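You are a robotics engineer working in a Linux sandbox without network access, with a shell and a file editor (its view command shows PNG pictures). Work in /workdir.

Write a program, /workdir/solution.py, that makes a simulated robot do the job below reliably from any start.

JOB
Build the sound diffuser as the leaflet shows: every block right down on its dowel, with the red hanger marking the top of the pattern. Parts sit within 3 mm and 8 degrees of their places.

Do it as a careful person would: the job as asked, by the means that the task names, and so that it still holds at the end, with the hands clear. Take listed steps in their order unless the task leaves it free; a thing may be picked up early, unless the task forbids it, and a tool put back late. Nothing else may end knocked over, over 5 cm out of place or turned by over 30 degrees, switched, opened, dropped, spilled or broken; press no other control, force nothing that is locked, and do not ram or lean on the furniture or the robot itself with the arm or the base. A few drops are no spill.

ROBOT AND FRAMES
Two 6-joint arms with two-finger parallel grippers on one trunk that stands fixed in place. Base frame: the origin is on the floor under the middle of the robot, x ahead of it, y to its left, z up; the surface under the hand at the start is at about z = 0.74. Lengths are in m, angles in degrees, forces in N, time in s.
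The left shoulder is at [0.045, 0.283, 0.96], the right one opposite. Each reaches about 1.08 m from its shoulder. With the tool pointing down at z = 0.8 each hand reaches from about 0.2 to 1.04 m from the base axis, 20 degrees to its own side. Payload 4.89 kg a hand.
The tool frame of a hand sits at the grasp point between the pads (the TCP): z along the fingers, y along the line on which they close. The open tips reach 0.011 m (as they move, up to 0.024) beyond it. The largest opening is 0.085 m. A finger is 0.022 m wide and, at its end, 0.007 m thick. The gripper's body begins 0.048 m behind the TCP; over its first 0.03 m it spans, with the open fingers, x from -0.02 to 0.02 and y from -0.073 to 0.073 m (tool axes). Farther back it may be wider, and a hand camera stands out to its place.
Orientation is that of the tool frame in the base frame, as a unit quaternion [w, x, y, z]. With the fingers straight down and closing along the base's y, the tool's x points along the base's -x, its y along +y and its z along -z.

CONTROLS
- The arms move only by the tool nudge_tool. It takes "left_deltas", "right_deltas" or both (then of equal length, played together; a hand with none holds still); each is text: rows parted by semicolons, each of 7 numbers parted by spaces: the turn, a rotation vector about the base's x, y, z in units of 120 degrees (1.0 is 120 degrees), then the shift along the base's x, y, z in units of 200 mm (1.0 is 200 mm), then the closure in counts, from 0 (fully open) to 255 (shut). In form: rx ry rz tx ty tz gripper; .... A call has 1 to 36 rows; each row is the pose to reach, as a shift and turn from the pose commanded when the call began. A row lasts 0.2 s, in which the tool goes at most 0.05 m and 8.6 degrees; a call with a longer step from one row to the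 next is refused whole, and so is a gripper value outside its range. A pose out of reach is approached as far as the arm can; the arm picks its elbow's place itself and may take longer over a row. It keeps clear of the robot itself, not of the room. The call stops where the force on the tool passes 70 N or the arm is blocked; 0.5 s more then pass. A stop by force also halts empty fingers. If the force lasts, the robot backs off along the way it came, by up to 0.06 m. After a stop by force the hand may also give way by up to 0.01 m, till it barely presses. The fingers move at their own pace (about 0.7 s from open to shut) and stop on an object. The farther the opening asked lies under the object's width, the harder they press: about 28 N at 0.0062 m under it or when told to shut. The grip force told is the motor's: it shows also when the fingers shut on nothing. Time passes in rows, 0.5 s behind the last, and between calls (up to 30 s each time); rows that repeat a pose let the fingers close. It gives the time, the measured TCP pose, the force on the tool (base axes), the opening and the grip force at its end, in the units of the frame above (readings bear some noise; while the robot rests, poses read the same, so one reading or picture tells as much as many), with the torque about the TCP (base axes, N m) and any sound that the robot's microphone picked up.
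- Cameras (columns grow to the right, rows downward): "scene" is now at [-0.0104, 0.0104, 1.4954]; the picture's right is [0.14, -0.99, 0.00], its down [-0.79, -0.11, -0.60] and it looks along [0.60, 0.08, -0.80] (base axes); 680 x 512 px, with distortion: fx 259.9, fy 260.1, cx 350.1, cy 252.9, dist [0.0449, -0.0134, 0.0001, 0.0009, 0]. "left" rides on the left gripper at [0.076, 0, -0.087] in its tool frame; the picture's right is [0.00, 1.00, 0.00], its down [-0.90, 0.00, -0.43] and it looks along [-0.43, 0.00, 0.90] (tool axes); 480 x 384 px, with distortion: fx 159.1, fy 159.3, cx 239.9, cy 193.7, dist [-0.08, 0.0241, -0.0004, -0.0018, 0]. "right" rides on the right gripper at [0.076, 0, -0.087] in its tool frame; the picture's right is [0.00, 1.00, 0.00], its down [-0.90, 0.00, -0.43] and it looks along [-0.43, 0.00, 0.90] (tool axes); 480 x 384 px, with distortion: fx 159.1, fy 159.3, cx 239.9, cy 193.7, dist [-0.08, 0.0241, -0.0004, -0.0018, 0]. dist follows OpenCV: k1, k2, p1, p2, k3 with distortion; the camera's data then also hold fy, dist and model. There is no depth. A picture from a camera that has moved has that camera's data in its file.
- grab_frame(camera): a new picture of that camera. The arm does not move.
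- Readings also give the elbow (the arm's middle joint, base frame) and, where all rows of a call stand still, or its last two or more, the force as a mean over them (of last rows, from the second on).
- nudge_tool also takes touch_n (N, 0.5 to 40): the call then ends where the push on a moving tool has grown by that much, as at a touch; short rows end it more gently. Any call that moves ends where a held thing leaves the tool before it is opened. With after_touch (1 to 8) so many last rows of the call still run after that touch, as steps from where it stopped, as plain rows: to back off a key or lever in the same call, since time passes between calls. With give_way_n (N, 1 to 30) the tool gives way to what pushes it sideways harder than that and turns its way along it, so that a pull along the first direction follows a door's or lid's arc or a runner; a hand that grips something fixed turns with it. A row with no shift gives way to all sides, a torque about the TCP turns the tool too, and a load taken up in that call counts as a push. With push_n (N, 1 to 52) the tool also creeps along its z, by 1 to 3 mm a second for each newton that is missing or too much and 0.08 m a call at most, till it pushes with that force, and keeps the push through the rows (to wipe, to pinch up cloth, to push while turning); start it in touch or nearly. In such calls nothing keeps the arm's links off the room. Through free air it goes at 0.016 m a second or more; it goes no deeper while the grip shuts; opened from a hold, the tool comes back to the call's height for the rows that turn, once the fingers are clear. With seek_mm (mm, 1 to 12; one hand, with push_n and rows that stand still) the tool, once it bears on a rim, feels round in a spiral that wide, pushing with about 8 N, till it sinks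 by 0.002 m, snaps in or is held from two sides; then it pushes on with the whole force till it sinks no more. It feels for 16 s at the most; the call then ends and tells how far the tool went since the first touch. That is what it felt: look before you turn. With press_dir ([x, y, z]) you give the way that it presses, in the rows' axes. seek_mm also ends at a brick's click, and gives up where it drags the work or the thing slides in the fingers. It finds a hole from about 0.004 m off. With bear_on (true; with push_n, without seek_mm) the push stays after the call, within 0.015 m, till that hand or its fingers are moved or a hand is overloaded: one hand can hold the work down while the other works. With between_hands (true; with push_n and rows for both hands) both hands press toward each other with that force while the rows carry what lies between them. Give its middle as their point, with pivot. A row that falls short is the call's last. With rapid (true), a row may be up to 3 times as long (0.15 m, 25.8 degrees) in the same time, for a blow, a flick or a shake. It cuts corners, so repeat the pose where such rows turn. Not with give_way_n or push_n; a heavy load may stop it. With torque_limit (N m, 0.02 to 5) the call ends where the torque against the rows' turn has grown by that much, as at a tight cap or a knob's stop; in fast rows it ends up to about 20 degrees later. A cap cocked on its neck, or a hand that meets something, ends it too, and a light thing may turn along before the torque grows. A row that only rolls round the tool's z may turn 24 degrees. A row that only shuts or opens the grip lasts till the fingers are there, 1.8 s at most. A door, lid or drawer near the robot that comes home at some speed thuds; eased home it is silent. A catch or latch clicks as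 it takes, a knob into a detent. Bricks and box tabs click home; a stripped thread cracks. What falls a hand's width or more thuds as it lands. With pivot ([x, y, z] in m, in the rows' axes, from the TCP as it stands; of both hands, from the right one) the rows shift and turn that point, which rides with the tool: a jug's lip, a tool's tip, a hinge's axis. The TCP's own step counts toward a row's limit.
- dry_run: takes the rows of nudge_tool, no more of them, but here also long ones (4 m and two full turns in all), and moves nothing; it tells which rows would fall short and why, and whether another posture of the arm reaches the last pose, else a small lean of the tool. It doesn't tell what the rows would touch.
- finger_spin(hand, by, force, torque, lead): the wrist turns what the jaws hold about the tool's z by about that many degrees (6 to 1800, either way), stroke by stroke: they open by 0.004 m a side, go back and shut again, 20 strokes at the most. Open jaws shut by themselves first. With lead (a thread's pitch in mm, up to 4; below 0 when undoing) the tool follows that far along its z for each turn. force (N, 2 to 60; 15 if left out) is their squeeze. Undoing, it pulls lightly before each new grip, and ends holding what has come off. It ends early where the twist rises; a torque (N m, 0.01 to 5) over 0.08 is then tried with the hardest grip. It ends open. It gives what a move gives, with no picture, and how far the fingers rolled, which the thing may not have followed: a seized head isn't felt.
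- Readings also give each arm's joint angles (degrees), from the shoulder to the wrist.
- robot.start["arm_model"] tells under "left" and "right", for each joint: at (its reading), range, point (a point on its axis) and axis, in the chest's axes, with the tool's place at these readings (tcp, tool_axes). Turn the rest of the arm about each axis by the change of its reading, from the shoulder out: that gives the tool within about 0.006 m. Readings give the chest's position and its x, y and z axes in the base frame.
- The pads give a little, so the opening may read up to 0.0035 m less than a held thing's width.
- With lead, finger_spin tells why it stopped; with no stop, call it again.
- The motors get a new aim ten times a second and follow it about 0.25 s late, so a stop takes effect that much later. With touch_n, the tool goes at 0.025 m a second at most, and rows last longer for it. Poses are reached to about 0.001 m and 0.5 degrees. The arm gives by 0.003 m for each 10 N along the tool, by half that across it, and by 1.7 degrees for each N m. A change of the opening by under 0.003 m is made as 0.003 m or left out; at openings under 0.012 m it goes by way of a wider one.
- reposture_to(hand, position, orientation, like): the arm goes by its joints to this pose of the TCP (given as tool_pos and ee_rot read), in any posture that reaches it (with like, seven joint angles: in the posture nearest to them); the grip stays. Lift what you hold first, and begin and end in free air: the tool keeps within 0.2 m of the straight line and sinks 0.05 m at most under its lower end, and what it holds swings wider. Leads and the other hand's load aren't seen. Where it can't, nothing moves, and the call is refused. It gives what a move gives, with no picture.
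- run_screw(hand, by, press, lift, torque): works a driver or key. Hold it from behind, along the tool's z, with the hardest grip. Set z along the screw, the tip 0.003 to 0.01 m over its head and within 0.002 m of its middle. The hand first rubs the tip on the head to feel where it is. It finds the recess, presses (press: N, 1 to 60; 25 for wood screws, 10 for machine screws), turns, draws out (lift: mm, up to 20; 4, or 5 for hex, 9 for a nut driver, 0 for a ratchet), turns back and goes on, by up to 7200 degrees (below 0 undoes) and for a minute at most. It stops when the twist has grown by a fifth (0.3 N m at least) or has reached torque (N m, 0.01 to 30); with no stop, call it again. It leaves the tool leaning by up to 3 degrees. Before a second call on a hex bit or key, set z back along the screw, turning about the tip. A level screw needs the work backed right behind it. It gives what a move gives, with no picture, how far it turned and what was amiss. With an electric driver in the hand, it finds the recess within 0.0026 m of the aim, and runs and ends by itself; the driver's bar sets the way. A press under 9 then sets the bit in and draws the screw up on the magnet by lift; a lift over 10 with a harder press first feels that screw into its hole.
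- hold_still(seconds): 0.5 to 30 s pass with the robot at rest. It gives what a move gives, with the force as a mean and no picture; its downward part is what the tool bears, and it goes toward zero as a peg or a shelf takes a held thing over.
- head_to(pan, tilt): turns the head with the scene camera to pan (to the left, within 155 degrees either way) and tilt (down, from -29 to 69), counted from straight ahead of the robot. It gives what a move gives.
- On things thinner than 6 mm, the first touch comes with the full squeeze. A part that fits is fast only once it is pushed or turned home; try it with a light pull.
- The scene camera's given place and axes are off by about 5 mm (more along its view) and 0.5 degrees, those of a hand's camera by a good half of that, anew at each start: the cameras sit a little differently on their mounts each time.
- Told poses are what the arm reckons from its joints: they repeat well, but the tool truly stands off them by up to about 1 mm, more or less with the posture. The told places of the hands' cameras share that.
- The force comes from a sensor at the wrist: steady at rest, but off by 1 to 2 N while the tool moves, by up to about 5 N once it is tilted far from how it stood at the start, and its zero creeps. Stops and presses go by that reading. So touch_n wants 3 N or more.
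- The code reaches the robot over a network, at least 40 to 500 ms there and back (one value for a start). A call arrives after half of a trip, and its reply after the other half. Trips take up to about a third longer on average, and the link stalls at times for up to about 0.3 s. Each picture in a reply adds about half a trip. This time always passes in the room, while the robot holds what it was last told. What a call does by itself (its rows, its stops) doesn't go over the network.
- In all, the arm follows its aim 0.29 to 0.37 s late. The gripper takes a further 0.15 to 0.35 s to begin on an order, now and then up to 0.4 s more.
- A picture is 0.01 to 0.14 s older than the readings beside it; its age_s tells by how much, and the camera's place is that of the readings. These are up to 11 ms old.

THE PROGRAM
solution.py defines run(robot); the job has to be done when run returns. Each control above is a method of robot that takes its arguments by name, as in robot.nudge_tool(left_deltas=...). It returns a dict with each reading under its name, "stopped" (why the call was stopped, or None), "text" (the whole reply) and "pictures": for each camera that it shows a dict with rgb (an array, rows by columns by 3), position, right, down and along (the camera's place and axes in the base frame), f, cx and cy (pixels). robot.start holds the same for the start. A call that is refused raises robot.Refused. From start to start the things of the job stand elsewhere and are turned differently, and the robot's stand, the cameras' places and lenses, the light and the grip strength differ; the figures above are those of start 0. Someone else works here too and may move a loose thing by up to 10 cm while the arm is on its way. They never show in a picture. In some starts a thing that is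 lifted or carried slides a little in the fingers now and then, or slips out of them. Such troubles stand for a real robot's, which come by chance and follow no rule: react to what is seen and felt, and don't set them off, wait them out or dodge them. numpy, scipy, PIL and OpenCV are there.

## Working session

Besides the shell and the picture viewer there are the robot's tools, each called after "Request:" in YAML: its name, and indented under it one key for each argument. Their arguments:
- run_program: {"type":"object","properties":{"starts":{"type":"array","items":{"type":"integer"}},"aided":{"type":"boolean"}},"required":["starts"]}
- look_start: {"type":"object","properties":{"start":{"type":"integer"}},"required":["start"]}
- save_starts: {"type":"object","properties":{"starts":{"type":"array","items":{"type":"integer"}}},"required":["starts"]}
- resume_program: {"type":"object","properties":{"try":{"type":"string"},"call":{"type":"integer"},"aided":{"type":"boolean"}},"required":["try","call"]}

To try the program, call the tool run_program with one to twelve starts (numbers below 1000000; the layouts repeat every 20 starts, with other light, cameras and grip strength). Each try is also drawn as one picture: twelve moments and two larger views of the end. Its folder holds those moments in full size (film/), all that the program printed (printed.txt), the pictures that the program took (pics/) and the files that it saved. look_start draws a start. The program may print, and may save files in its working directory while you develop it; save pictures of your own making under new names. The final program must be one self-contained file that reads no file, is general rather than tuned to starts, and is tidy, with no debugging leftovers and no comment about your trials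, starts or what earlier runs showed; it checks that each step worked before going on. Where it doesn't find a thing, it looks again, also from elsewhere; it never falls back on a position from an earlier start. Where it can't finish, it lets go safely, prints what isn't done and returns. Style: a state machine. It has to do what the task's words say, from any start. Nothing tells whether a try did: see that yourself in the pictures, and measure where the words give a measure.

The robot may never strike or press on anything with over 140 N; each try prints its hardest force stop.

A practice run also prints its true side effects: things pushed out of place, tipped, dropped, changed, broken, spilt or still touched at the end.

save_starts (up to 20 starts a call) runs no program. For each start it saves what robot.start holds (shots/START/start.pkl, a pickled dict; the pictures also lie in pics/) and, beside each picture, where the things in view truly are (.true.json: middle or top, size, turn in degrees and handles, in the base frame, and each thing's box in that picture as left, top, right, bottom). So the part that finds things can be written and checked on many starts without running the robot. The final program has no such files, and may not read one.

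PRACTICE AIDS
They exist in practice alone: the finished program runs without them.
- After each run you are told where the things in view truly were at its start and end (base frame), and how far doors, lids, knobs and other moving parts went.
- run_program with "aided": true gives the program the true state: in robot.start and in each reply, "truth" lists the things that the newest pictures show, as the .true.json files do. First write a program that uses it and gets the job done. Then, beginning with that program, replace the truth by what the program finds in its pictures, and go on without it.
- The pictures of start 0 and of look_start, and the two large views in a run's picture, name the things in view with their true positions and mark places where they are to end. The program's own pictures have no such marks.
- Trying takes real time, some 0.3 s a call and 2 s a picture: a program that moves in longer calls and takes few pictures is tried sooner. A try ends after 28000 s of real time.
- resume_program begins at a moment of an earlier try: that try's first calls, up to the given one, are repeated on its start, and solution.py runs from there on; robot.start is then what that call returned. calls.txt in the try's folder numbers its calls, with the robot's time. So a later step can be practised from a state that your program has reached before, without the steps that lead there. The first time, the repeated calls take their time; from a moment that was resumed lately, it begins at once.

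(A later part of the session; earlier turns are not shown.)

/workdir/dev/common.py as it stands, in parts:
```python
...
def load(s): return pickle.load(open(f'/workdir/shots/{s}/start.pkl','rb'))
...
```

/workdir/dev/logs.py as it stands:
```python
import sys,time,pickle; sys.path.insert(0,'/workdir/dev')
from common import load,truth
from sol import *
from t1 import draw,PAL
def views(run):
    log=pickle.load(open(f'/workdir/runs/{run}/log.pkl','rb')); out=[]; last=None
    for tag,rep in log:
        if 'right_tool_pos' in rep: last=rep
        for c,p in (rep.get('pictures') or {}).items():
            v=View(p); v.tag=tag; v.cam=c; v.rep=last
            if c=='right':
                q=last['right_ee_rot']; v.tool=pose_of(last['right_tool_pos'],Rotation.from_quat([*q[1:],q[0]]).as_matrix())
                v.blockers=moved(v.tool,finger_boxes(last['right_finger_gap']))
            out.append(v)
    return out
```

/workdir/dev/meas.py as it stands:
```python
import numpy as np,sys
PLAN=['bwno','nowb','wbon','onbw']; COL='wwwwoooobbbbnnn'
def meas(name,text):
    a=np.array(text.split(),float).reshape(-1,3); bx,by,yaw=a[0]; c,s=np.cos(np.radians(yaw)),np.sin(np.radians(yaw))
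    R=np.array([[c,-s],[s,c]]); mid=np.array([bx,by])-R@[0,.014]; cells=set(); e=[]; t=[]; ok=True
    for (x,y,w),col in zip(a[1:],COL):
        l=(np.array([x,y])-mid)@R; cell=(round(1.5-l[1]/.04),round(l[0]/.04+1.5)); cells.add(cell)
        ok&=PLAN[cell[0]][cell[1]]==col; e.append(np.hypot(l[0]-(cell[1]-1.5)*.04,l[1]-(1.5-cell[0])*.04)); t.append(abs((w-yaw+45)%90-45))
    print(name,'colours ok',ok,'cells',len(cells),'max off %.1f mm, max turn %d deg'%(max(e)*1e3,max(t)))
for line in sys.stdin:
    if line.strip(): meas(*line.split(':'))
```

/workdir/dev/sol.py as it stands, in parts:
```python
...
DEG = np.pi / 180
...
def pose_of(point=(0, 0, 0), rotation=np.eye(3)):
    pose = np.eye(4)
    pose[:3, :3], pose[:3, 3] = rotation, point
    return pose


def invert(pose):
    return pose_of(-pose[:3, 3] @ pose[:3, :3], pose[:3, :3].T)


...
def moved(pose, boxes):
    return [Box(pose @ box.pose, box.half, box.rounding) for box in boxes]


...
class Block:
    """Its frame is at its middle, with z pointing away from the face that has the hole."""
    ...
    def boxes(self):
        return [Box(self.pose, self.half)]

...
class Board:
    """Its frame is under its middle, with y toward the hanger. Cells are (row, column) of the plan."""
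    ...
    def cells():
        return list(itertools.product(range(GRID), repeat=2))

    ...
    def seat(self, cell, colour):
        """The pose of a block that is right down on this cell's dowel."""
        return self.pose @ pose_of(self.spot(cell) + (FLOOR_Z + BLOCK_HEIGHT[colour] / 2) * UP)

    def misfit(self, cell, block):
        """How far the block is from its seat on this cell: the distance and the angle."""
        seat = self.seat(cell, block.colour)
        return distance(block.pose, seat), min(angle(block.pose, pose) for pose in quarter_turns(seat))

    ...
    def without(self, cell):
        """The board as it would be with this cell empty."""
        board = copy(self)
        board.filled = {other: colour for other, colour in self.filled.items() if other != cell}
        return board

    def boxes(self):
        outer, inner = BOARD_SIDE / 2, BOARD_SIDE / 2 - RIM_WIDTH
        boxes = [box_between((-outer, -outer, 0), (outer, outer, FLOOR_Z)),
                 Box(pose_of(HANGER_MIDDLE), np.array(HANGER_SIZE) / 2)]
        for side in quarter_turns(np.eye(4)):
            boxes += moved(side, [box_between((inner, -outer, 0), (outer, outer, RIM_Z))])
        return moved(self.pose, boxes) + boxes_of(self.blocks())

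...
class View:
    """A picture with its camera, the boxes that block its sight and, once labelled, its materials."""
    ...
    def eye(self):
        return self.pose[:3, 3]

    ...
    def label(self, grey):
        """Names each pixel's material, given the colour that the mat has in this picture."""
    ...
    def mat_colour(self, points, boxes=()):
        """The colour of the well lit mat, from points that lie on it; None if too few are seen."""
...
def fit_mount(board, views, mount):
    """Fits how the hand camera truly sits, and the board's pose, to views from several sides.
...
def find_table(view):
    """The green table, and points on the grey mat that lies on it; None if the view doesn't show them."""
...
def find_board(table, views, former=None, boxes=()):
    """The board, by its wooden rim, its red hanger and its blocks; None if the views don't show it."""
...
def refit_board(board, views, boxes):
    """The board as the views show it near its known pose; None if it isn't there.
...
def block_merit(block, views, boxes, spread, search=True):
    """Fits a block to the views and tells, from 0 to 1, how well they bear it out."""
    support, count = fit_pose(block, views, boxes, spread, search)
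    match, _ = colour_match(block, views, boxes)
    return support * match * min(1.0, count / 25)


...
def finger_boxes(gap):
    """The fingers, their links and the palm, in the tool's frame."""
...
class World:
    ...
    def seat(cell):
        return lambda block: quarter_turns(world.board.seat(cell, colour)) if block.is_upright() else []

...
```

View /workdir/pics/a.png

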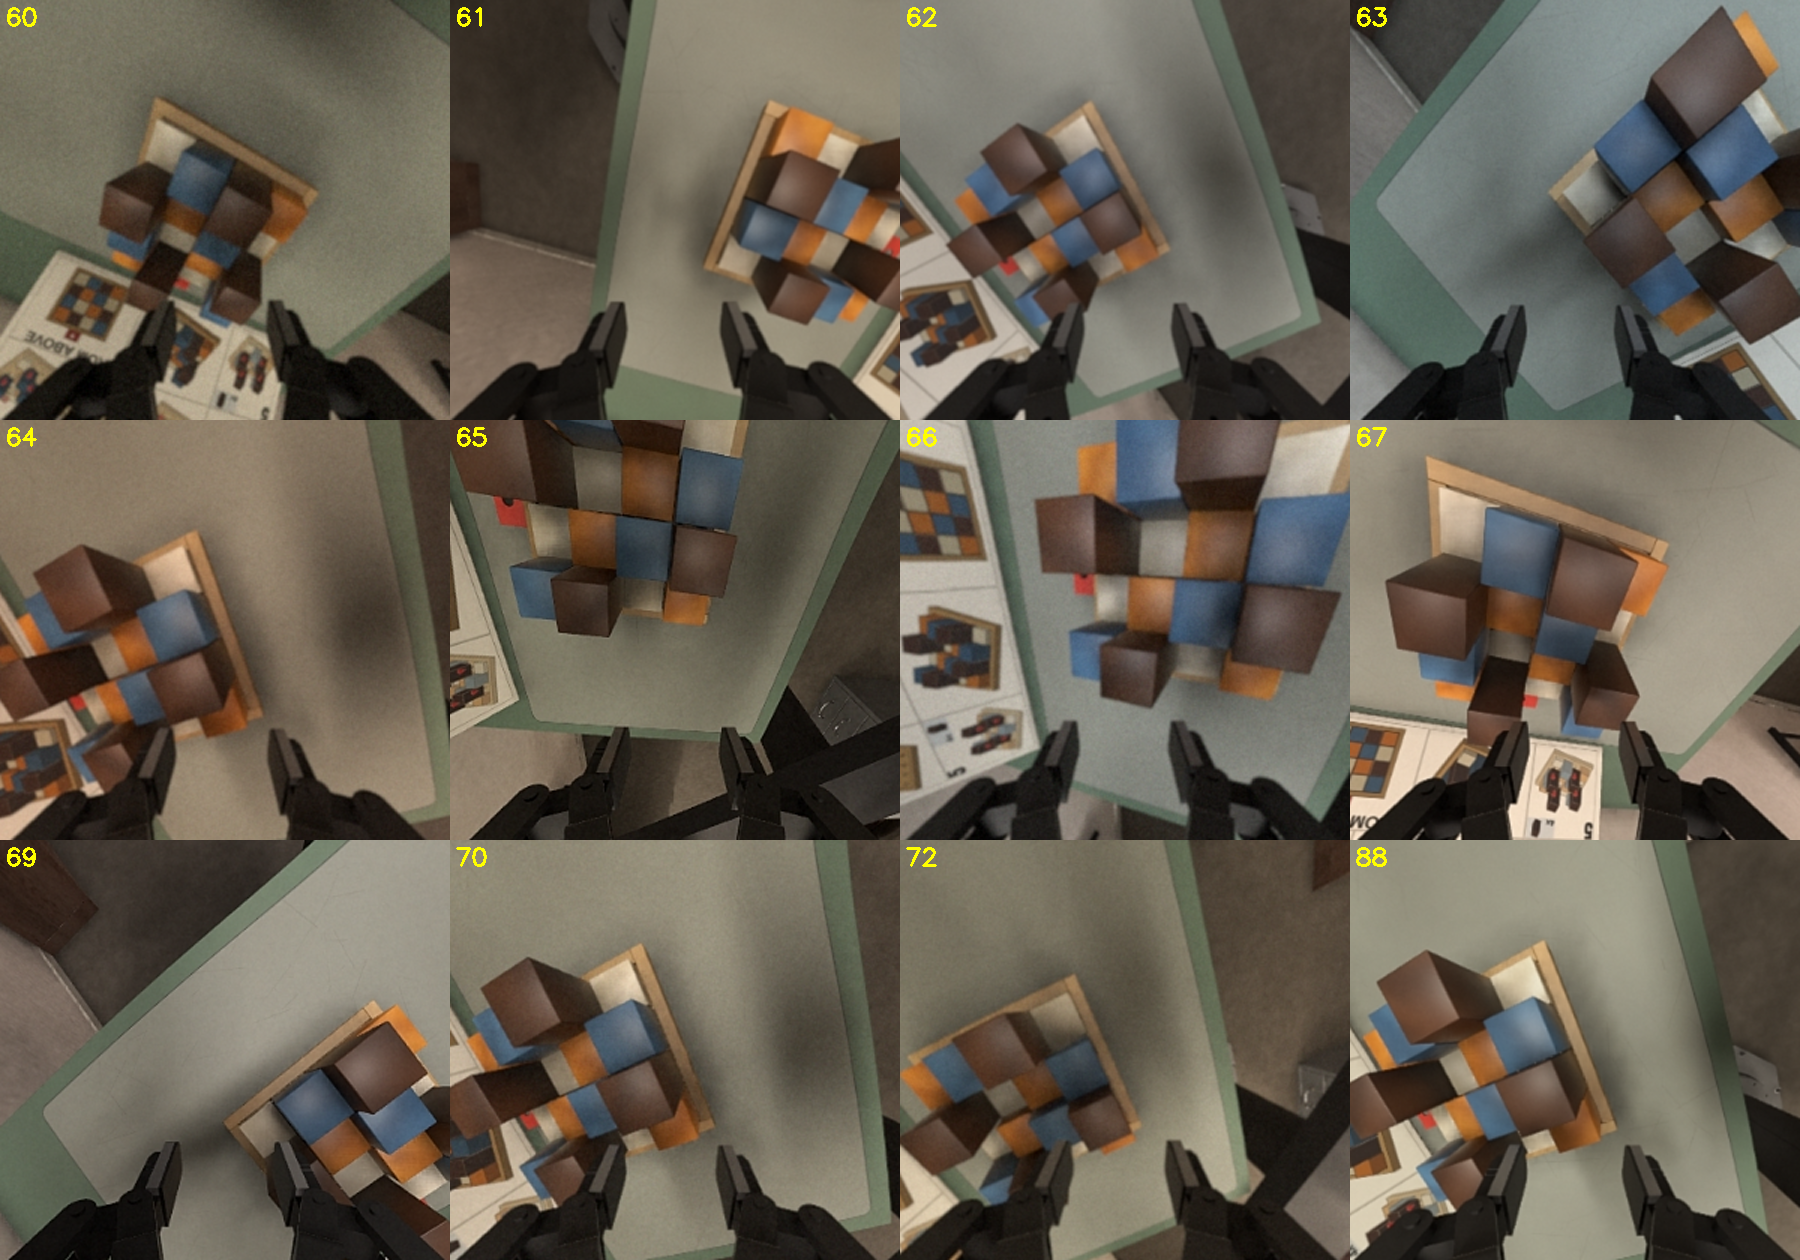

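Request:
run_program:
  starts: [71,73,74,75,76,77,78,79]

```text
start 71: the program ran to its end; ended at 504 s after 234 calls; force stops 0; side effects: none; picture: runs/018_start71/film.png
truly, at the start (base frame, m): diffuser board middle [0.601, -0.009, 0.756], turned -135.0 degrees; diffuser block middle [0.397, -0.024, 0.752], turned -51.0 degrees; diffuser block middle [0.706, -0.273, 0.752], turned 141.0 degrees; diffuser block middle [0.76, -0.196, 0.752], turned 131.0 degrees; diffuser block middle [0.351, 0.044, 0.752], turned 75.0 degrees; diffuser block middle [0.617, -0.225, 0.765], turned -104.0 degrees; diffuser block middle [0.385, 0.136, 0.765], turned 48.0 degrees; diffuser block middle [0.784, -0.303, 0.765], turned 179.0 degrees; diffuser block middle [0.463, 0.224, 0.765], turned -63.0 degrees; diffuser block middle [0.447, 0.078, 0.777], turned -93.0 degrees; diffuser block middle [0.785, -0.106, 0.777], turned -37.0 degrees; diffuser block middle [0.841, -0.2, 0.777], turned 42.0 degrees; diffuser block middle [0.537, 0.278, 0.777], turned -32.0 degrees; diffuser block middle [0.526, 0.14, 0.79], turned 135.0 degrees; diffuser block middle [0.66, 0.145, 0.79], turned -141.0 degrees; diffuser block middle [0.826, -0.06, 0.79], turned 44.0 degrees
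truly, at the end (base frame, m): diffuser board middle [0.601, -0.008, 0.756], turned -135.0 degrees; diffuser block middle [0.591, -0.027, 0.772], turned -46.0 degrees; diffuser block middle [0.506, 0.002, 0.772], turned 134.0 degrees; diffuser block middle [0.62, 0.058, 0.772], turned 135.0 degrees; diffuser block middle [0.648, -0.027, 0.772], turned 45.0 degrees; diffuser block middle [0.563, 0.002, 0.785], turned -45.0 degrees; diffuser block middle [0.592, 0.086, 0.785], turned 44.0 degrees; diffuser block middle [0.591, -0.083, 0.785], turned -135.0 degrees; diffuser block middle [0.62, 0.001, 0.785], turned -45.0 degrees; diffuser block middle [0.535, 0.03, 0.797], turned -136.0 degrees; diffuser block middle [0.592, 0.03, 0.797], turned -46.0 degrees; diffuser block middle [0.563, -0.055, 0.797], turned 45.0 degrees; diffuser block middle [0.677, 0.001, 0.797], turned -45.0 degrees; diffuser block middle [0.648, 0.029, 0.81], turned 134.0 degrees; diffuser block middle [0.62, -0.055, 0.81], turned -135.0 degrees; diffuser block middle [0.535, -0.027, 0.81], turned 45.0 degrees
Done: all blocks are on their dowels.

start 73: the program ran to its end; ended at 527 s after 253 calls; force stops 0; side effects: none; picture: runs/018_start73/film.png
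truly, at the start (base frame, m): diffuser board middle [0.63, 0.064, 0.756], turned -44.0 degrees; diffuser block middle [0.445, -0.006, 0.752], turned -167.0 degrees; diffuser block middle [0.696, -0.255, 0.752], turned 20.0 degrees; diffuser block middle [0.531, -0.072, 0.752], turned -75.0 degrees; diffuser block middle [0.36, 0.073, 0.752], turned -17.0 degrees; diffuser block middle [0.589, -0.146, 0.765], turned -69.0 degrees; diffuser block middle [0.365, 0.203, 0.765], turned 148.0 degrees; diffuser block middle [0.805, -0.15, 0.765], turned 38.0 degrees; diffuser block middle [0.453, 0.273, 0.765], turned 157.0 degrees; diffuser block middle [0.446, 0.106, 0.777], turned -68.0 degrees; diffuser block middle [0.753, -0.093, 0.777], turned 39.0 degrees; diffuser block middle [0.902, -0.097, 0.777], turned 96.0 degrees; diffuser block middle [0.547, 0.293, 0.777], turned 24.0 degrees; diffuser block middle [0.551, 0.191, 0.79], turned 116.0 degrees; diffuser block middle [0.601, 0.243, 0.79], turned -137.0 degrees; diffuser block middle [0.793, -0.033, 0.79], turned -147.0 degrees
truly, at the end (base frame, m): diffuser board middle [0.63, 0.065, 0.756], turned -43.0 degrees; diffuser block middle [0.649, 0.056, 0.772], turned -133.0 degrees; diffuser block middle [0.647, 0.112, 0.772], turned 46.0 degrees; diffuser block middle [0.623, -0.03, 0.772], turned -44.0 degrees; diffuser block middle [0.563, 0.082, 0.772], turned -43.0 degrees; diffuser block middle [0.62, 0.083, 0.785], turned -43.0 degrees; diffuser block middle [0.705, 0.057, 0.785], turned 136.0 degrees; diffuser block middle [0.536, 0.052, 0.785], turned 46.0 degrees; diffuser block middle [0.621, 0.026, 0.785], turned 137.0 degrees; diffuser block middle [0.618, 0.14, 0.797], turned -43.0 degrees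; diffuser block middle [0.678, 0.028, 0.797], turned 46.0 degrees; diffuser block middle [0.594, -0.003, 0.797], turned 137.0 degrees; diffuser block middle [0.592, 0.054, 0.797], turned 46.0 degrees; diffuser block middle [0.651, -0.001, 0.81], turned 137.0 degrees; diffuser block middle [0.677, 0.084, 0.81], turned -134.0 degrees; diffuser block middle [0.591, 0.11, 0.81], turned -133.0 degrees
The orange block has slipped out of the fingers.
Done: all blocks are on their dowels.

start 74: the program ran to its end; ended at 540 s after 241 calls; force stops 0; side effects: none; picture: runs/018_start74/film.png
truly, at the start (base frame, m): diffuser board middle [0.607, -0.057, 0.756], turned -48.0 degrees; diffuser block middle [0.397, -0.06, 0.752], turned 54.0 degrees; diffuser block middle [0.783, -0.398, 0.752], turned -161.0 degrees; diffuser block middle [0.659, -0.27, 0.752], turned -130.0 degrees; diffuser block middle [0.363, 0.019, 0.752], turned -90.0 degrees; diffuser block middle [0.577, -0.252, 0.765], turned -53.0 degrees; diffuser block middle [0.393, 0.088, 0.765], turned 145.0 degrees; diffuser block middle [0.675, -0.189, 0.765], turned -46.0 degrees; diffuser block middle [0.507, 0.179, 0.765], turned -55.0 degrees; diffuser block middle [0.443, -0.007, 0.777], turned -178.0 degrees; diffuser block middle [0.75, -0.14, 0.777], turned 166.0 degrees; diffuser block middle [0.818, -0.325, 0.777], turned -67.0 degrees; diffuser block middle [0.585, 0.264, 0.777], turned -37.0 degrees; diffuser block middle [0.481, 0.074, 0.79], turned 45.0 degrees; diffuser block middle [0.553, 0.113, 0.79], turned -158.0 degrees; diffuser block middle [0.793, -0.075, 0.79], turned -83.0 degrees
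truly, at the end (base frame, m): diffuser board middle [0.607, -0.057, 0.756], turned -48.0 degrees; diffuser block middle [0.628, -0.011, 0.772], turned 42.0 degrees; diffuser block middle [0.625, -0.068, 0.772], turned -138.0 degrees; diffuser block middle [0.592, -0.151, 0.772], turned -138.0 degrees; diffuser block middle [0.542, -0.035, 0.772], turned -138.0 degrees; diffuser block middle [0.681, -0.071, 0.785], turned -48.0 degrees; diffuser block middle [0.595, -0.094, 0.785], turned 132.0 degrees; diffuser block middle [0.598, -0.038, 0.785], turned -49.0 degrees; diffuser block middle [0.512, -0.062, 0.785], turned -48.0 degrees; diffuser block middle [0.568, -0.065, 0.797], turned 132.0 degrees; diffuser block middle [0.565, -0.122, 0.797], turned 132.0 degrees; diffuser block middle [0.652, -0.098, 0.797], turned -48.0 degrees; diffuser block middle [0.601, 0.018, 0.797], turned -48.0 degrees; diffuser block middle [0.655, -0.041, 0.81], turned 42.0 degrees; diffuser block middle [0.622, -0.124, 0.81], turned -138.0 degrees; diffuser block middle [0.572, -0.009, 0.81], turned -48.0 degrees
Done: all blocks are on their dowels.

start 75: the program ran to its end; ended at 596 s after 247 calls; force stops 0; side effects: none; picture: runs/018_start75/film.png
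truly, at the start (base frame, m): diffuser board middle [0.576, 0.04, 0.756], turned -45.0 degrees; diffuser block middle [0.493, -0.113, 0.752], turned 31.0 degrees; diffuser block middle [0.756, -0.258, 0.752], turned -20.0 degrees; diffuser block middle [0.639, -0.2, 0.752], turned 121.0 degrees; diffuser block middle [0.27, 0.049, 0.752], turned -168.0 degrees; diffuser block middle [0.487, -0.199, 0.765], turned -156.0 degrees; diffuser block middle [0.299, 0.116, 0.765], turned -130.0 degrees; diffuser block middle [0.829, -0.238, 0.765], turned -39.0 degrees; diffuser block middle [0.395, 0.179, 0.765], turned 98.0 degrees; diffuser block middle [0.363, 0.084, 0.777], turned -108.0 degrees; diffuser block middle [0.679, -0.078, 0.777], turned 102.0 degrees; diffuser block middle [0.779, -0.137, 0.777], turned 137.0 degrees; diffuser block middle [0.49, 0.225, 0.777], turned 84.0 degrees; diffuser block middle [0.461, 0.142, 0.79], turned 137.0 degrees; diffuser block middle [0.53, 0.176, 0.79], turned -44.0 degrees; diffuser block middle [0.767, 0.008, 0.79], turned -176.0 degrees
truly, at the end (base frame, m): diffuser board middle [0.577, 0.04, 0.756], turned -45.0 degrees; diffuser block middle [0.595, 0.087, 0.772], turned 44.0 degrees; diffuser block middle [0.511, 0.059, 0.772], turned 45.0 degrees; diffuser block middle [0.595, 0.03, 0.772], turned 135.0 degrees; diffuser block middle [0.566, -0.054, 0.772], turned 134.0 degrees; diffuser block middle [0.652, 0.03, 0.785], turned -136.0 degrees; diffuser block middle [0.567, 0.002, 0.785], turned -136.0 degrees; diffuser block middle [0.482, 0.031, 0.785], turned -45.0 degrees; diffuser block middle [0.566, 0.059, 0.785], turned 44.0 degrees; diffuser block middle [0.623, 0.002, 0.797], turned -136.0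 degrees; diffuser block middle [0.568, 0.115, 0.797], turned 134.0 degrees; diffuser block middle [0.538, 0.03, 0.797], turned 135.0 degrees; diffuser block middle [0.538, -0.026, 0.797], turned 45.0 degrees; diffuser block middle [0.539, 0.087, 0.81], turned 134.0 degrees; diffuser block middle [0.51, 0.003, 0.81], turned -46.0 degrees; diffuser block middle [0.595, -0.027, 0.81], turned -135.0 degrees
Done: all blocks are on their dowels.

start 76: the program ran to its end; ended at 640 s after 270 calls; force stops 0; side effects: none; picture: runs/018_start76/film.png
truly, at the start (base frame, m): diffuser board middle [0.627, 0.002, 0.756], turned -46.0 degrees; diffuser block middle [0.476, -0.064, 0.752], turned 163.0 degrees; diffuser block middle [0.741, -0.261, 0.752], turned -59.0 degrees; diffuser block middle [0.581, -0.197, 0.752], turned -104.0 degrees; diffuser block middle [0.331, -0.011, 0.752], turned 162.0 degrees; diffuser block middle [0.497, -0.187, 0.765], turned 40.0 degrees; diffuser block middle [0.38, 0.104, 0.765], turned 159.0 degrees; diffuser block middle [0.656, -0.298, 0.765], turned -68.0 degrees; diffuser block middle [0.427, 0.16, 0.765], turned 165.0 degrees; diffuser block middle [0.404, 0.022, 0.777], turned -82.0 degrees; diffuser block middle [0.715, -0.134, 0.777], turned -45.0 degrees; diffuser block middle [0.796, -0.195, 0.777], turned 88.0 degrees; diffuser block middle [0.481, 0.22, 0.777], turned 135.0 degrees; diffuser block middle [0.481, 0.11, 0.79], turned -19.0 degrees; diffuser block middle [0.538, 0.174, 0.79], turned -41.0 degrees; diffuser block middle [0.756, -0.071, 0.79], turned -114.0 degrees
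truly, at the end (base frame, m): diffuser board middle [0.627, 0.002, 0.756], turned -46.0 degrees; diffuser block middle [0.646, -0.008, 0.772], turned 134.0 degrees; diffuser block middle [0.646, 0.049, 0.772], turned -46.0 degrees; diffuser block middle [0.616, -0.092, 0.772], turned -46.0 degrees; diffuser block middle [0.561, 0.022, 0.772], turned 134.0 degrees; diffuser block middle [0.618, 0.021, 0.785], turned 44.0 degrees; diffuser block middle [0.617, -0.036, 0.785], turned 134.0 degrees; diffuser block middle [0.703, -0.009, 0.785], turned 44.0 degrees; diffuser block middle [0.533, -0.006, 0.785], turned 134.0 degrees; diffuser block middle [0.674, -0.036, 0.797], turned -136.0 degrees; diffuser block middle [0.589, -0.007, 0.797], turned -46.0 degrees; diffuser block middle [0.619, 0.077, 0.797], turned 134.0 degrees; diffuser block middle [0.589, -0.063, 0.797], turned 134.0 degrees; diffuser block middle [0.645, -0.064, 0.81], turned -46.0 degrees; diffuser block middle [0.674, 0.021, 0.81], turned -46.0 degrees; diffuser block middle [0.56, -0.034, 0.81], turned -136.0 degrees
The white block has slipped out of the fingers.
Done: all blocks are on their dowels.

start 77: the program ran to its end; ended at 536 s after 238 calls; force stops 0; side effects: none; picture: runs/018_start77/film.png
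truly, at the start (base frame, m): diffuser board middle [0.597, 0.046, 0.756], turned -44.0 degrees; diffuser block middle [0.41, -0.051, 0.752], turned 76.0 degrees; diffuser block middle [0.592, -0.292, 0.752], turned -86.0 degrees; diffuser block middle [0.533, -0.194, 0.752], turned 135.0 degrees; diffuser block middle [0.276, 0.036, 0.752], turned 129.0 degrees; diffuser block middle [0.517, -0.119, 0.765], turned -160.0 degrees; diffuser block middle [0.319, 0.16, 0.765], turned -132.0 degrees; diffuser block middle [0.661, -0.26, 0.765], turned -79.0 degrees; diffuser block middle [0.454, 0.248, 0.765], turned -67.0 degrees; diffuser block middle [0.347, -0.014, 0.777], turned -2.0 degrees; diffuser block middle [0.683, -0.085, 0.777], turned -52.0 degrees; diffuser block middle [0.866, -0.192, 0.777], turned -79.0 degrees; diffuser block middle [0.436, 0.111, 0.777], turned -109.0 degrees; diffuser block middle [0.509, 0.169, 0.79], turned -20.0 degrees; diffuser block middle [0.544, 0.253, 0.79], turned 151.0 degrees; diffuser block middle [0.74, -0.016, 0.79], turned -28.0 degrees
truly, at the end (base frame, m): diffuser board middle [0.597, 0.046, 0.756], turned -44.0 degrees; diffuser block middle [0.616, 0.036, 0.772], turned 46.0 degrees; diffuser block middle [0.614, 0.093, 0.772], turned -44.0 degrees; diffuser block middle [0.53, 0.063, 0.772], turned 136.0 degrees; diffuser block middle [0.589, -0.049, 0.772], turned 136.0 degrees; diffuser block middle [0.672, 0.038, 0.785], turned -134.0 degrees; diffuser block middle [0.586, 0.064, 0.785], turned -134.0 degrees; diffuser block middle [0.588, 0.008, 0.785], turned -44.0 degrees; diffuser block middle [0.502, 0.034, 0.785], turned -44.0 degrees; diffuser block middle [0.644, 0.009, 0.797], turned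 -44.0 degrees; diffuser block middle [0.559, 0.035, 0.797], turned -44.0 degrees; diffuser block middle [0.56, -0.021, 0.797], turned -44.0 degrees; diffuser block middle [0.586, 0.121, 0.797], turned -134.0 degrees; diffuser block middle [0.617, -0.02, 0.81], turned -44.0 degrees; diffuser block middle [0.643, 0.066, 0.81], turned 136.0 degrees; diffuser block middle [0.531, 0.007, 0.81], turned -44.0 degrees
Done: all blocks are on their dowels.

start 78: the program ran to its end; ended at 524 s after 242 calls; force stops 0; side effects: none; picture: runs/018_start78/film.png
truly, at the start (base frame, m): diffuser board middle [0.632, -0.005, 0.756], turned -44.0 degrees; diffuser block middle [0.359, -0.044, 0.752], turned 92.0 degrees; diffuser block middle [0.675, -0.262, 0.752], turned 32.0 degrees; diffuser block middle [0.705, -0.182, 0.752], turned -61.0 degrees; diffuser block middle [0.308, 0.042, 0.752], turned 69.0 degrees; diffuser block middle [0.564, -0.245, 0.765], turned 85.0 degrees; diffuser block middle [0.354, 0.122, 0.765], turned -43.0 degrees; diffuser block middle [0.72, -0.307, 0.765], turned -133.0 degrees; diffuser block middle [0.43, 0.167, 0.765], turned -25.0 degrees; diffuser block middle [0.461, -0.068, 0.777], turned -37.0 degrees; diffuser block middle [0.75, -0.114, 0.777], turned -105.0 degrees; diffuser block middle [0.836, -0.233, 0.777], turned 102.0 degrees; diffuser block middle [0.556, 0.202, 0.777], turned 101.0 degrees; diffuser block middle [0.417, 0.068, 0.79], turned -116.0 degrees; diffuser block middle [0.488, 0.106, 0.79], turned -63.0 degrees; diffuser block middle [0.796, -0.051, 0.79], turned 119.0 degrees
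truly, at the end (base frame, m): diffuser board middle [0.632, -0.005, 0.756], turned -44.0 degrees; diffuser block middle [0.566, 0.012, 0.772], turned 46.0 degrees; diffuser block middle [0.624, -0.1, 0.772], turned 46.0 degrees; diffuser block middle [0.65, 0.042, 0.772], turned -44.0 degrees; diffuser block middle [0.651, -0.014, 0.772], turned 46.0 degrees; diffuser block middle [0.708, -0.013, 0.785], turned 136.0 degrees; diffuser block middle [0.624, -0.043, 0.785], turned -44.0 degrees; diffuser block middle [0.622, 0.013, 0.785], turned -134.0 degrees; diffuser block middle [0.538, -0.017, 0.785], turned -44.0 degrees; diffuser block middle [0.621, 0.07, 0.797], turned -44.0 degrees; diffuser block middle [0.594, -0.016, 0.797], turned -134.0 degrees; diffuser block middle [0.596, -0.072, 0.797], turned 136.0 degrees; diffuser block middle [0.68, -0.042, 0.797], turned 46.0 degrees; diffuser block middle [0.566, -0.044, 0.81], turned -134.0 degrees; diffuser block middle [0.594, 0.041, 0.81], turned -44.0 degrees; diffuser block middle [0.678, 0.014, 0.81], turned 136.0 degrees
Done: all blocks are on their dowels.

start 79: the program ran to its end; ended at 615 s after 265 calls; force stops 0; side effects: none; picture: runs/018_start79/film.png
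truly, at the start (base frame, m): diffuser board middle [0.573, -0.048, 0.756], turned -46.0 degrees; diffuser block middle [0.382, -0.072, 0.752], turned -174.0 degrees; diffuser block middle [0.705, -0.253, 0.752], turned -81.0 degrees; diffuser block middle [0.669, -0.186, 0.752], turned -39.0 degrees; diffuser block middle [0.302, 0.034, 0.752], turned -178.0 degrees; diffuser block middle [0.613, -0.22, 0.765], turned 148.0 degrees; diffuser block middle [0.357, 0.075, 0.765], turned -64.0 degrees; diffuser block middle [0.916, -0.217, 0.765], turned 83.0 degrees; diffuser block middle [0.394, 0.167, 0.765], turned 120.0 degrees; diffuser block middle [0.395, 0.016, 0.777], turned -47.0 degrees; diffuser block middle [0.703, -0.134, 0.777], turned 45.0 degrees; diffuser block middle [0.838, -0.127, 0.777], turned -174.0 degrees; diffuser block middle [0.54, 0.181, 0.777], turned 47.0 degrees; diffuser block middle [0.476, 0.09, 0.79], turned 32.0 degrees; diffuser block middle [0.617, 0.151, 0.79], turned -170.0 degrees; diffuser block middle [0.734, -0.078, 0.79], turned 133.0 degrees
truly, at the end (base frame, m): diffuser board middle [0.57, -0.05, 0.756], turned -47.0 degrees; diffuser block middle [0.557, -0.145, 0.772], turned 133.0 degrees; diffuser block middle [0.59, -0.005, 0.772], turned -47.0 degrees; diffuser block middle [0.588, -0.061, 0.772], turned -46.0 degrees; diffuser block middle [0.504, -0.03, 0.772], turned 133.0 degrees; diffuser block middle [0.561, -0.032, 0.785], turned 133.0 degrees; diffuser block middle [0.559, -0.088, 0.785], turned -46.0 degrees; diffuser block middle [0.475, -0.057, 0.785], turned 133.0 degrees; diffuser block middle [0.644, -0.062, 0.785], turned 134.0 degrees; diffuser block middle [0.562, 0.025, 0.797], turned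 -47.0 degrees; diffuser block middle [0.532, -0.059, 0.797], turned 44.0 degrees; diffuser block middle [0.615, -0.09, 0.797], turned -136.0 degrees; diffuser block middle [0.53, -0.116, 0.797], turned 133.0 degrees; diffuser block middle [0.617, -0.034, 0.81], turned 43.0 degrees; diffuser block middle [0.533, -0.003, 0.81], turned -136.0 degrees; diffuser block middle [0.586, -0.118, 0.81], turned 134.0 degrees
The blue block has slipped out of the fingers.
Done: all blocks are on their dowels.
```

```bash
cd /workdir/dev; cat > browns.py <<'E'
# measures the four brown blocks in a try's last pictures
from rl import *
import glob,json
PLAN=['bwno','nowb','wbon','onbw']; C=dict(b='blue',w='white',n='brown',o='orange'); plan={(r,c):C[PLAN[r][c]] for r,c in Board.cells()}
def pic(f):
    d=json.load(open(f[:-4]+'.json')); d['rgb']=cv2.imread(f)[...,::-1].copy(); return d
for d in sorted(sum((glob.glob(f'/workdir/runs/{a}_*') for a in sys.argv[1:]),[])):
    sc=View(pic(sorted(glob.glob(d+'/pics/*_scene.png'))[-1])); R=sorted(glob.glob(d+'/pics/*_right.png'))
    calls=open(d+'/calls.txt').read()
    for f in sorted(glob.glob(d+'/pics/*_scene.png'))[:4]:
        sc=View(pic(f)); ft=find_table(sc); b=ft and find_board(ft[0],[sc])
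        if b: table,mat=ft; board=b
    n0=int(sorted(glob.glob(d+'/pics/*_scene.png'))[0][-13:-10])
    def view(f,mount,boxes):
        v=View(pic(f),mount); eye=v.told@invert(pose_of((.076,0,-.087),np.column_stack([(0,1,0),(-.903,0,-.43),(-.43,0,.903)])))
        v.blockers=moved(eye,finger_boxes(.05)+finger_boxes(.085)); g=v.mat_colour(mat,boxes); v.label(np.median(v.rgb,(0,1)) if g is None else g); return v
    R=[f for f in R if int(f[-13:-10])>0]
    cal=[view(f,np.eye(4),board.boxes()) for f in R[:4]]; board=find_board(table,cal); mount,sup=fit_mount(board,cal,np.eye(4))
    board=Board(board.pose,plan); V=[view(f,mount,board.boxes()) for f in R[-3:]]; board=refit_board(board,V,[])
    out=[]
    for cell in [c for c in plan if plan[c]=='brown']:
        bl=Block('brown',board.seat(cell,'brown')); m=block_merit(bl,V,board.without(cell).boxes(),[.002,.002,.005,DEG,DEG,4*DEG]); o,t=board.misfit(cell,bl)
        out.append('%.1fmm %.0fdeg (%.2f)'%(o*1e3,t/DEG,m))
    print(d[-11:],'cal %.2f'%sup,' '.join(out))
E
OMP_NUM_THREADS=1 python3 browns.py 017 018; for d in ../runs/018_*; do echo "$d: $(cat $d/printed.txt | cut -c1-90 | tr '\n' '|')"; done
```

```text
017_start60 cal 0.92 2.0mm 1deg (0.97) 1.5mm 1deg (0.90) 2.4mm 1deg (0.80) 1.6mm 1deg (0.84)
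017_start61 cal 0.96 0.7mm 0deg (0.87) 0.9mm 1deg (0.92) 0.2mm 1deg (0.81) 1.2mm 1deg (0.98)
017_start62 cal 0.98 0.7mm 2deg (0.86) 0.5mm 1deg (0.77) 0.8mm 1deg (0.87) 1.0mm 1deg (0.91)
017_start63 cal 1.00 0.4mm 1deg (0.86) 0.6mm 1deg (0.95) 0.4mm 0deg (0.83) 0.4mm 1deg (0.88)
017_start64 cal 0.96 1.0mm 0deg (0.95) 0.6mm 1deg (0.83) 0.5mm 1deg (0.83) 0.9mm 1deg (0.81)
017_start65 cal 1.00 0.5mm 1deg (0.79) 0.4mm 1deg (0.95) 1.0mm 0deg (0.90) 1.4mm 1deg (0.91)
017_start66 cal 0.99 1.1mm 1deg (0.88) 1.3mm 1deg (0.89) 1.4mm 0deg (0.85) 0.4mm 1deg (0.75)
017_start67 cal 1.00 0.4mm 1deg (0.79) 0.7mm 1deg (0.87) 0.8mm 1deg (0.84) 0.8mm 1deg (0.83)
017_start69 cal 1.00 0.4mm 1deg (0.83) 0.9mm 1deg (0.93) 0.7mm 2deg (0.86) 1.3mm 1deg (0.89)
017_start70 cal 1.00 0.6mm 0deg (0.87) 1.0mm 0deg (0.91) 0.6mm 0deg (0.87) 1.0mm 1deg (0.79)
017_start72 cal 1.00 0.9mm 1deg (0.77) 0.6mm 1deg (0.80) 0.7mm 0deg (0.84) 0.8mm 0deg (0.91)
017_start88 cal 1.00 0.9mm 0deg (0.90) 0.5mm 0deg (0.85) 1.0mm 1deg (0.81) 1.5mm 1deg (0.85)
018_start71 cal 1.00 1.1mm 0deg (0.86) 1.0mm 1deg (0.92) 1.1mm 1deg (0.86) 0.7mm 1deg (0.91)
018_start73 cal 1.00 0.8mm 0deg (0.87) 0.6mm 0deg (0.84) 0.5mm 1deg (0.67) 0.5mm 1deg (0.84)
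018_start74 cal 1.00 0.8mm 1deg (0.94) 0.4mm 1deg (0.92) 0.4mm 1deg (0.86) 0.6mm 0deg (0.85)
018_start75 cal 0.93 0.3mm 1deg (0.87) 0.9mm 1deg (0.87) 0.9mm 1deg (0.89) 0.8mm 1deg (0.84)
018_start76 cal 0.95 0.6mm 1deg (0.85) 0.6mm 1deg (0.78) 0.4mm 0deg (0.85) 0.6mm 1deg (0.91)
018_start77 cal 1.00 0.8mm 0deg (0.91) 1.0mm 0deg (0.88) 0.5mm 1deg (0.86) 1.4mm 1deg (0.83)
018_start78 cal 1.00 0.7mm 1deg (0.85) 0.8mm 2deg (0.83) 0.7mm 0deg (0.87) 1.1mm 1deg (0.81)
018_start79 cal 1.00 2.2mm 1deg (0.90) 0.9mm 1deg (0.91) 1.6mm 0deg (0.91) 1.3mm 1deg (0.89)
../runs/018_start71: Done: all blocks are on their dowels.|
../runs/018_start73: The orange block has slipped out of the fingers.|Done: all blocks are on their dowels.|
../runs/018_start74: Done: all blocks are on their dowels.|
../runs/018_start75: Done: all blocks are on their dowels.|
../runs/018_start76: The white block has slipped out of the fingers.|Done: all blocks are on their dowels.|
../runs/018_start77: Done: all blocks are on their dowels.|
../runs/018_start78: Done: all blocks are on their dowels.|
../runs/018_start79: The blue block has slipped out of the fingers.|Done: all blocks are on their dowels.|
```

```bash
cd /workdir/dev; python3 meas.py <<'E'
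71:.601 -.008 -135 .591 -.027 -46 .506 .002 134 .62 .058 135 .648 -.027 45 .563 .002 -45 .592 .086 44 .591 -.083 -135 .62 .001 -45 .535 .03 -136 .592 .03 -46 .563 -.055 45 .677 .001 -45 .648 .029 134 .62 -.055 -135 .535 -.027 45
73:.63 .065 -43 .649 .056 -133 .647 .112 46 .623 -.03 -44 .563 .082 -43 .62 .083 -43 .705 .057 136 .536 .052 46 .621 .026 137 .618 .14 -43 .678 .028 46 .594 -.003 137 .592 .054 46 .651 -.001 137 .677 .084 -134 .591 .11 -133
74:.607 -.057 -48 .628 -.011 42 .625 -.068 -138 .592 -.151 -138 .542 -.035 -138 .681 -.071 -48 .595 -.094 132 .598 -.038 -49 .512 -.062 -48 .568 -.065 132 .565 -.122 132 .652 -.098 -48 .601 .018 -48 .655 -.041 42 .622 -.124 -138 .572 -.009 -48
75:.577 .04 -45 .595 .087 44 .511 .059 45 .595 .03 135 .566 -.054 134 .652 .03 -136 .567 .002 -136 .482 .031 -45 .566 .059 44 .623 .002 -136 .568 .115 134 .538 .03 135 .538 -.026 45 .539 .087 134 .51 .003 -46 .595 -.027 -135
76:.627 .002 -46 .646 -.008 134 .646 .049 -46 .616 -.092 -46 .561 .022 134 .618 .021 44 .617 -.036 134 .703 -.009 44 .533 -.006 134 .674 -.036 -136 .589 -.007 -46 .619 .077 134 .589 -.063 134 .645 -.064 -46 .674 .021 -46 .56 -.034 -136
77:.597 .046 -44 .616 .036 46 .614 .093 -44 .53 .063 136 .589 -.049 136 .672 .038 -134 .586 .064 -134 .588 .008 -44 .502 .034 -44 .644 .009 -44 .559 .035 -44 .56 -.021 -44 .586 .121 -134 .617 -.02 -44 .643 .066 136 .531 .007 -44
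78:.632 -.005 -44 .566 .012 46 .624 -.1 46 .65 .042 -44 .651 -.014 46 .708 -.013 136 .624 -.043 -44 .622 .013 -134 .538 -.017 -44 .621 .07 -44 .594 -.016 -134 .596 -.072 136 .68 -.042 46 .566 -.044 -134 .594 .041 -44 .678 .014 136
79:.57 -.05 -47 .557 -.145 133 .59 -.005 -47 .588 -.061 -46 .504 -.03 133 .561 -.032 133 .559 -.088 -46 .475 -.057 133 .644 -.062 134 .562 .025 -47 .532 -.059 44 .615 -.09 -136 .53 -.116 133 .617 -.034 43 .533 -.003 -136 .586 -.118 134
E
cd ..; md5sum solution.py runs/017_start72/solution.py runs/018_start79/solution.py; grep -n '#' solution.py | grep -v -- '-----' | cut -c1-150; grep -c -i 'stop' runs/01[78]_*/calls.txt | head -3; head -5 runs/018_start79/calls.txt | cut -c1-200
```

```text
71 colours ok True cells 15 max off 1.4 mm, max turn 1 deg
73 colours ok True cells 15 max off 1.4 mm, max turn 1 deg
74 colours ok True cells 15 max off 0.9 mm, max turn 1 deg
75 colours ok True cells 15 max off 1.3 mm, max turn 1 deg
76 colours ok True cells 15 max off 1.6 mm, max turn 0 deg
77 colours ok True cells 15 max off 0.9 mm, max turn 0 deg
78 colours ok True cells 15 max off 1.3 mm, max turn 0 deg
79 colours ok True cells 15 max off 1.1 mm, max turn 1 deg
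42f5ce4316420302e6fecca73873e28c  solution.py
42f5ce4316420302e6fecca73873e28c  runs/017_start72/solution.py
42f5ce4316420302e6fecca73873e28c  runs/018_start79/solution.py
24:BLOCK_HEIGHT = {"white": 0.025, "orange": 0.050, "blue": 0.075, "brown": 0.100}  # in building order
30:FLOOR_Z, RIM_Z, DOWEL_Z = 0.020, 0.027, 0.033  # over the board's underside
35:PLAN_MIDDLE, PLAN_PITCH = (0.125, 0.057), 0.020  # on the sheet, from the middle of its lower edge
37:PANEL_DEPTH, PANEL_Z = 0.06, 1.16  # a framed panel hangs on the wall behind the leaflet
38:BEVEL = 0.00025  # edges are eased, so they show this far inside the faces
181:# A point on an edge, the edge's direction, and the two vectors that span its faces from there.
360:# Each material in light and in shade, as RGB in percent of the grey mat's colour.
487:PROFILE_STEP = 0.25  # pixels
488:EDGE_CONTRAST = 7.0  # grey levels per pixel
490:# Edge points of a thing in one view: where they are on it, where they project, their normals in the
491:# picture, and the strength of the picture's edges at the offsets along these normals.
669:FINGER_PLAY = 0.0015  # how far off the middle the fingers may hold a block
1025:SHOULDER = np.array([0.06, -0.42, 0.96])  # where the first two axes of the right arm cross
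1228:CEILING_Z = TABLE_Z + FLOOR_Z + max(BLOCK_HEIGHT.values())  # no block stands higher
1231:BITE = 0.008  # from the finger tips to the middle of where they hold
1232:SLIDE = 0.010  # how far a block may slide in the fingers before it is gripped anew
1235:# A block, its pose in the tool's frame, the opening to take it with, and its cell (None: the table).
1574:            except Exception as trouble:  # whatever ends the job, the hand has to let go safely
runs/017_start60/calls.txt:0
runs/017_start61/calls.txt:0
runs/017_start62/calls.txt:0
1 3.4 s nudge_tool
2 5.8 s nudge_tool
3 6.0 s grab_frame
4 10.9 s nudge_tool
5 11.1 s grab_frame
```

View /workdir/runs/018_start71/film.png

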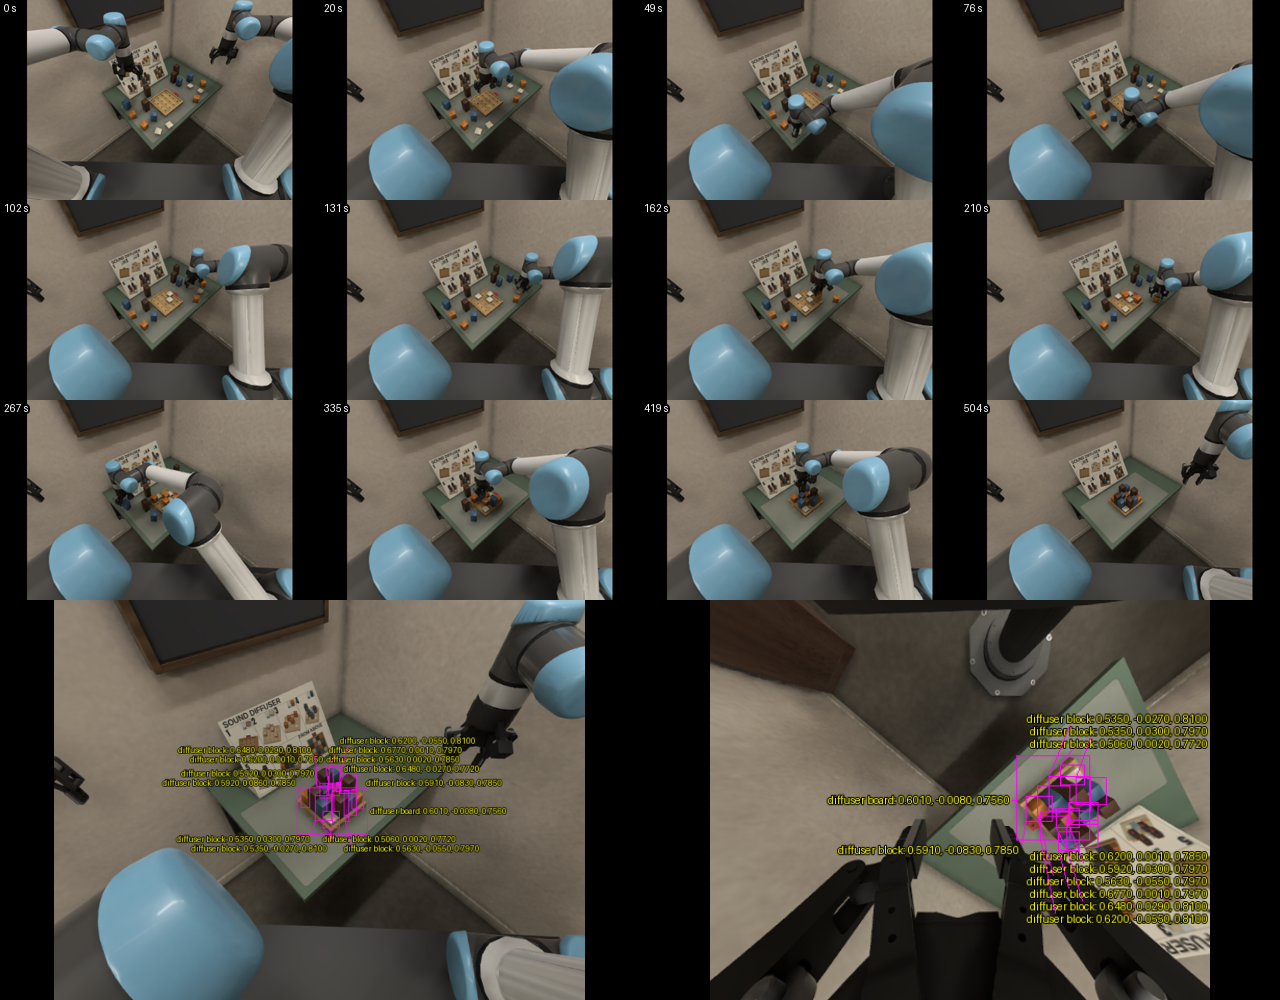

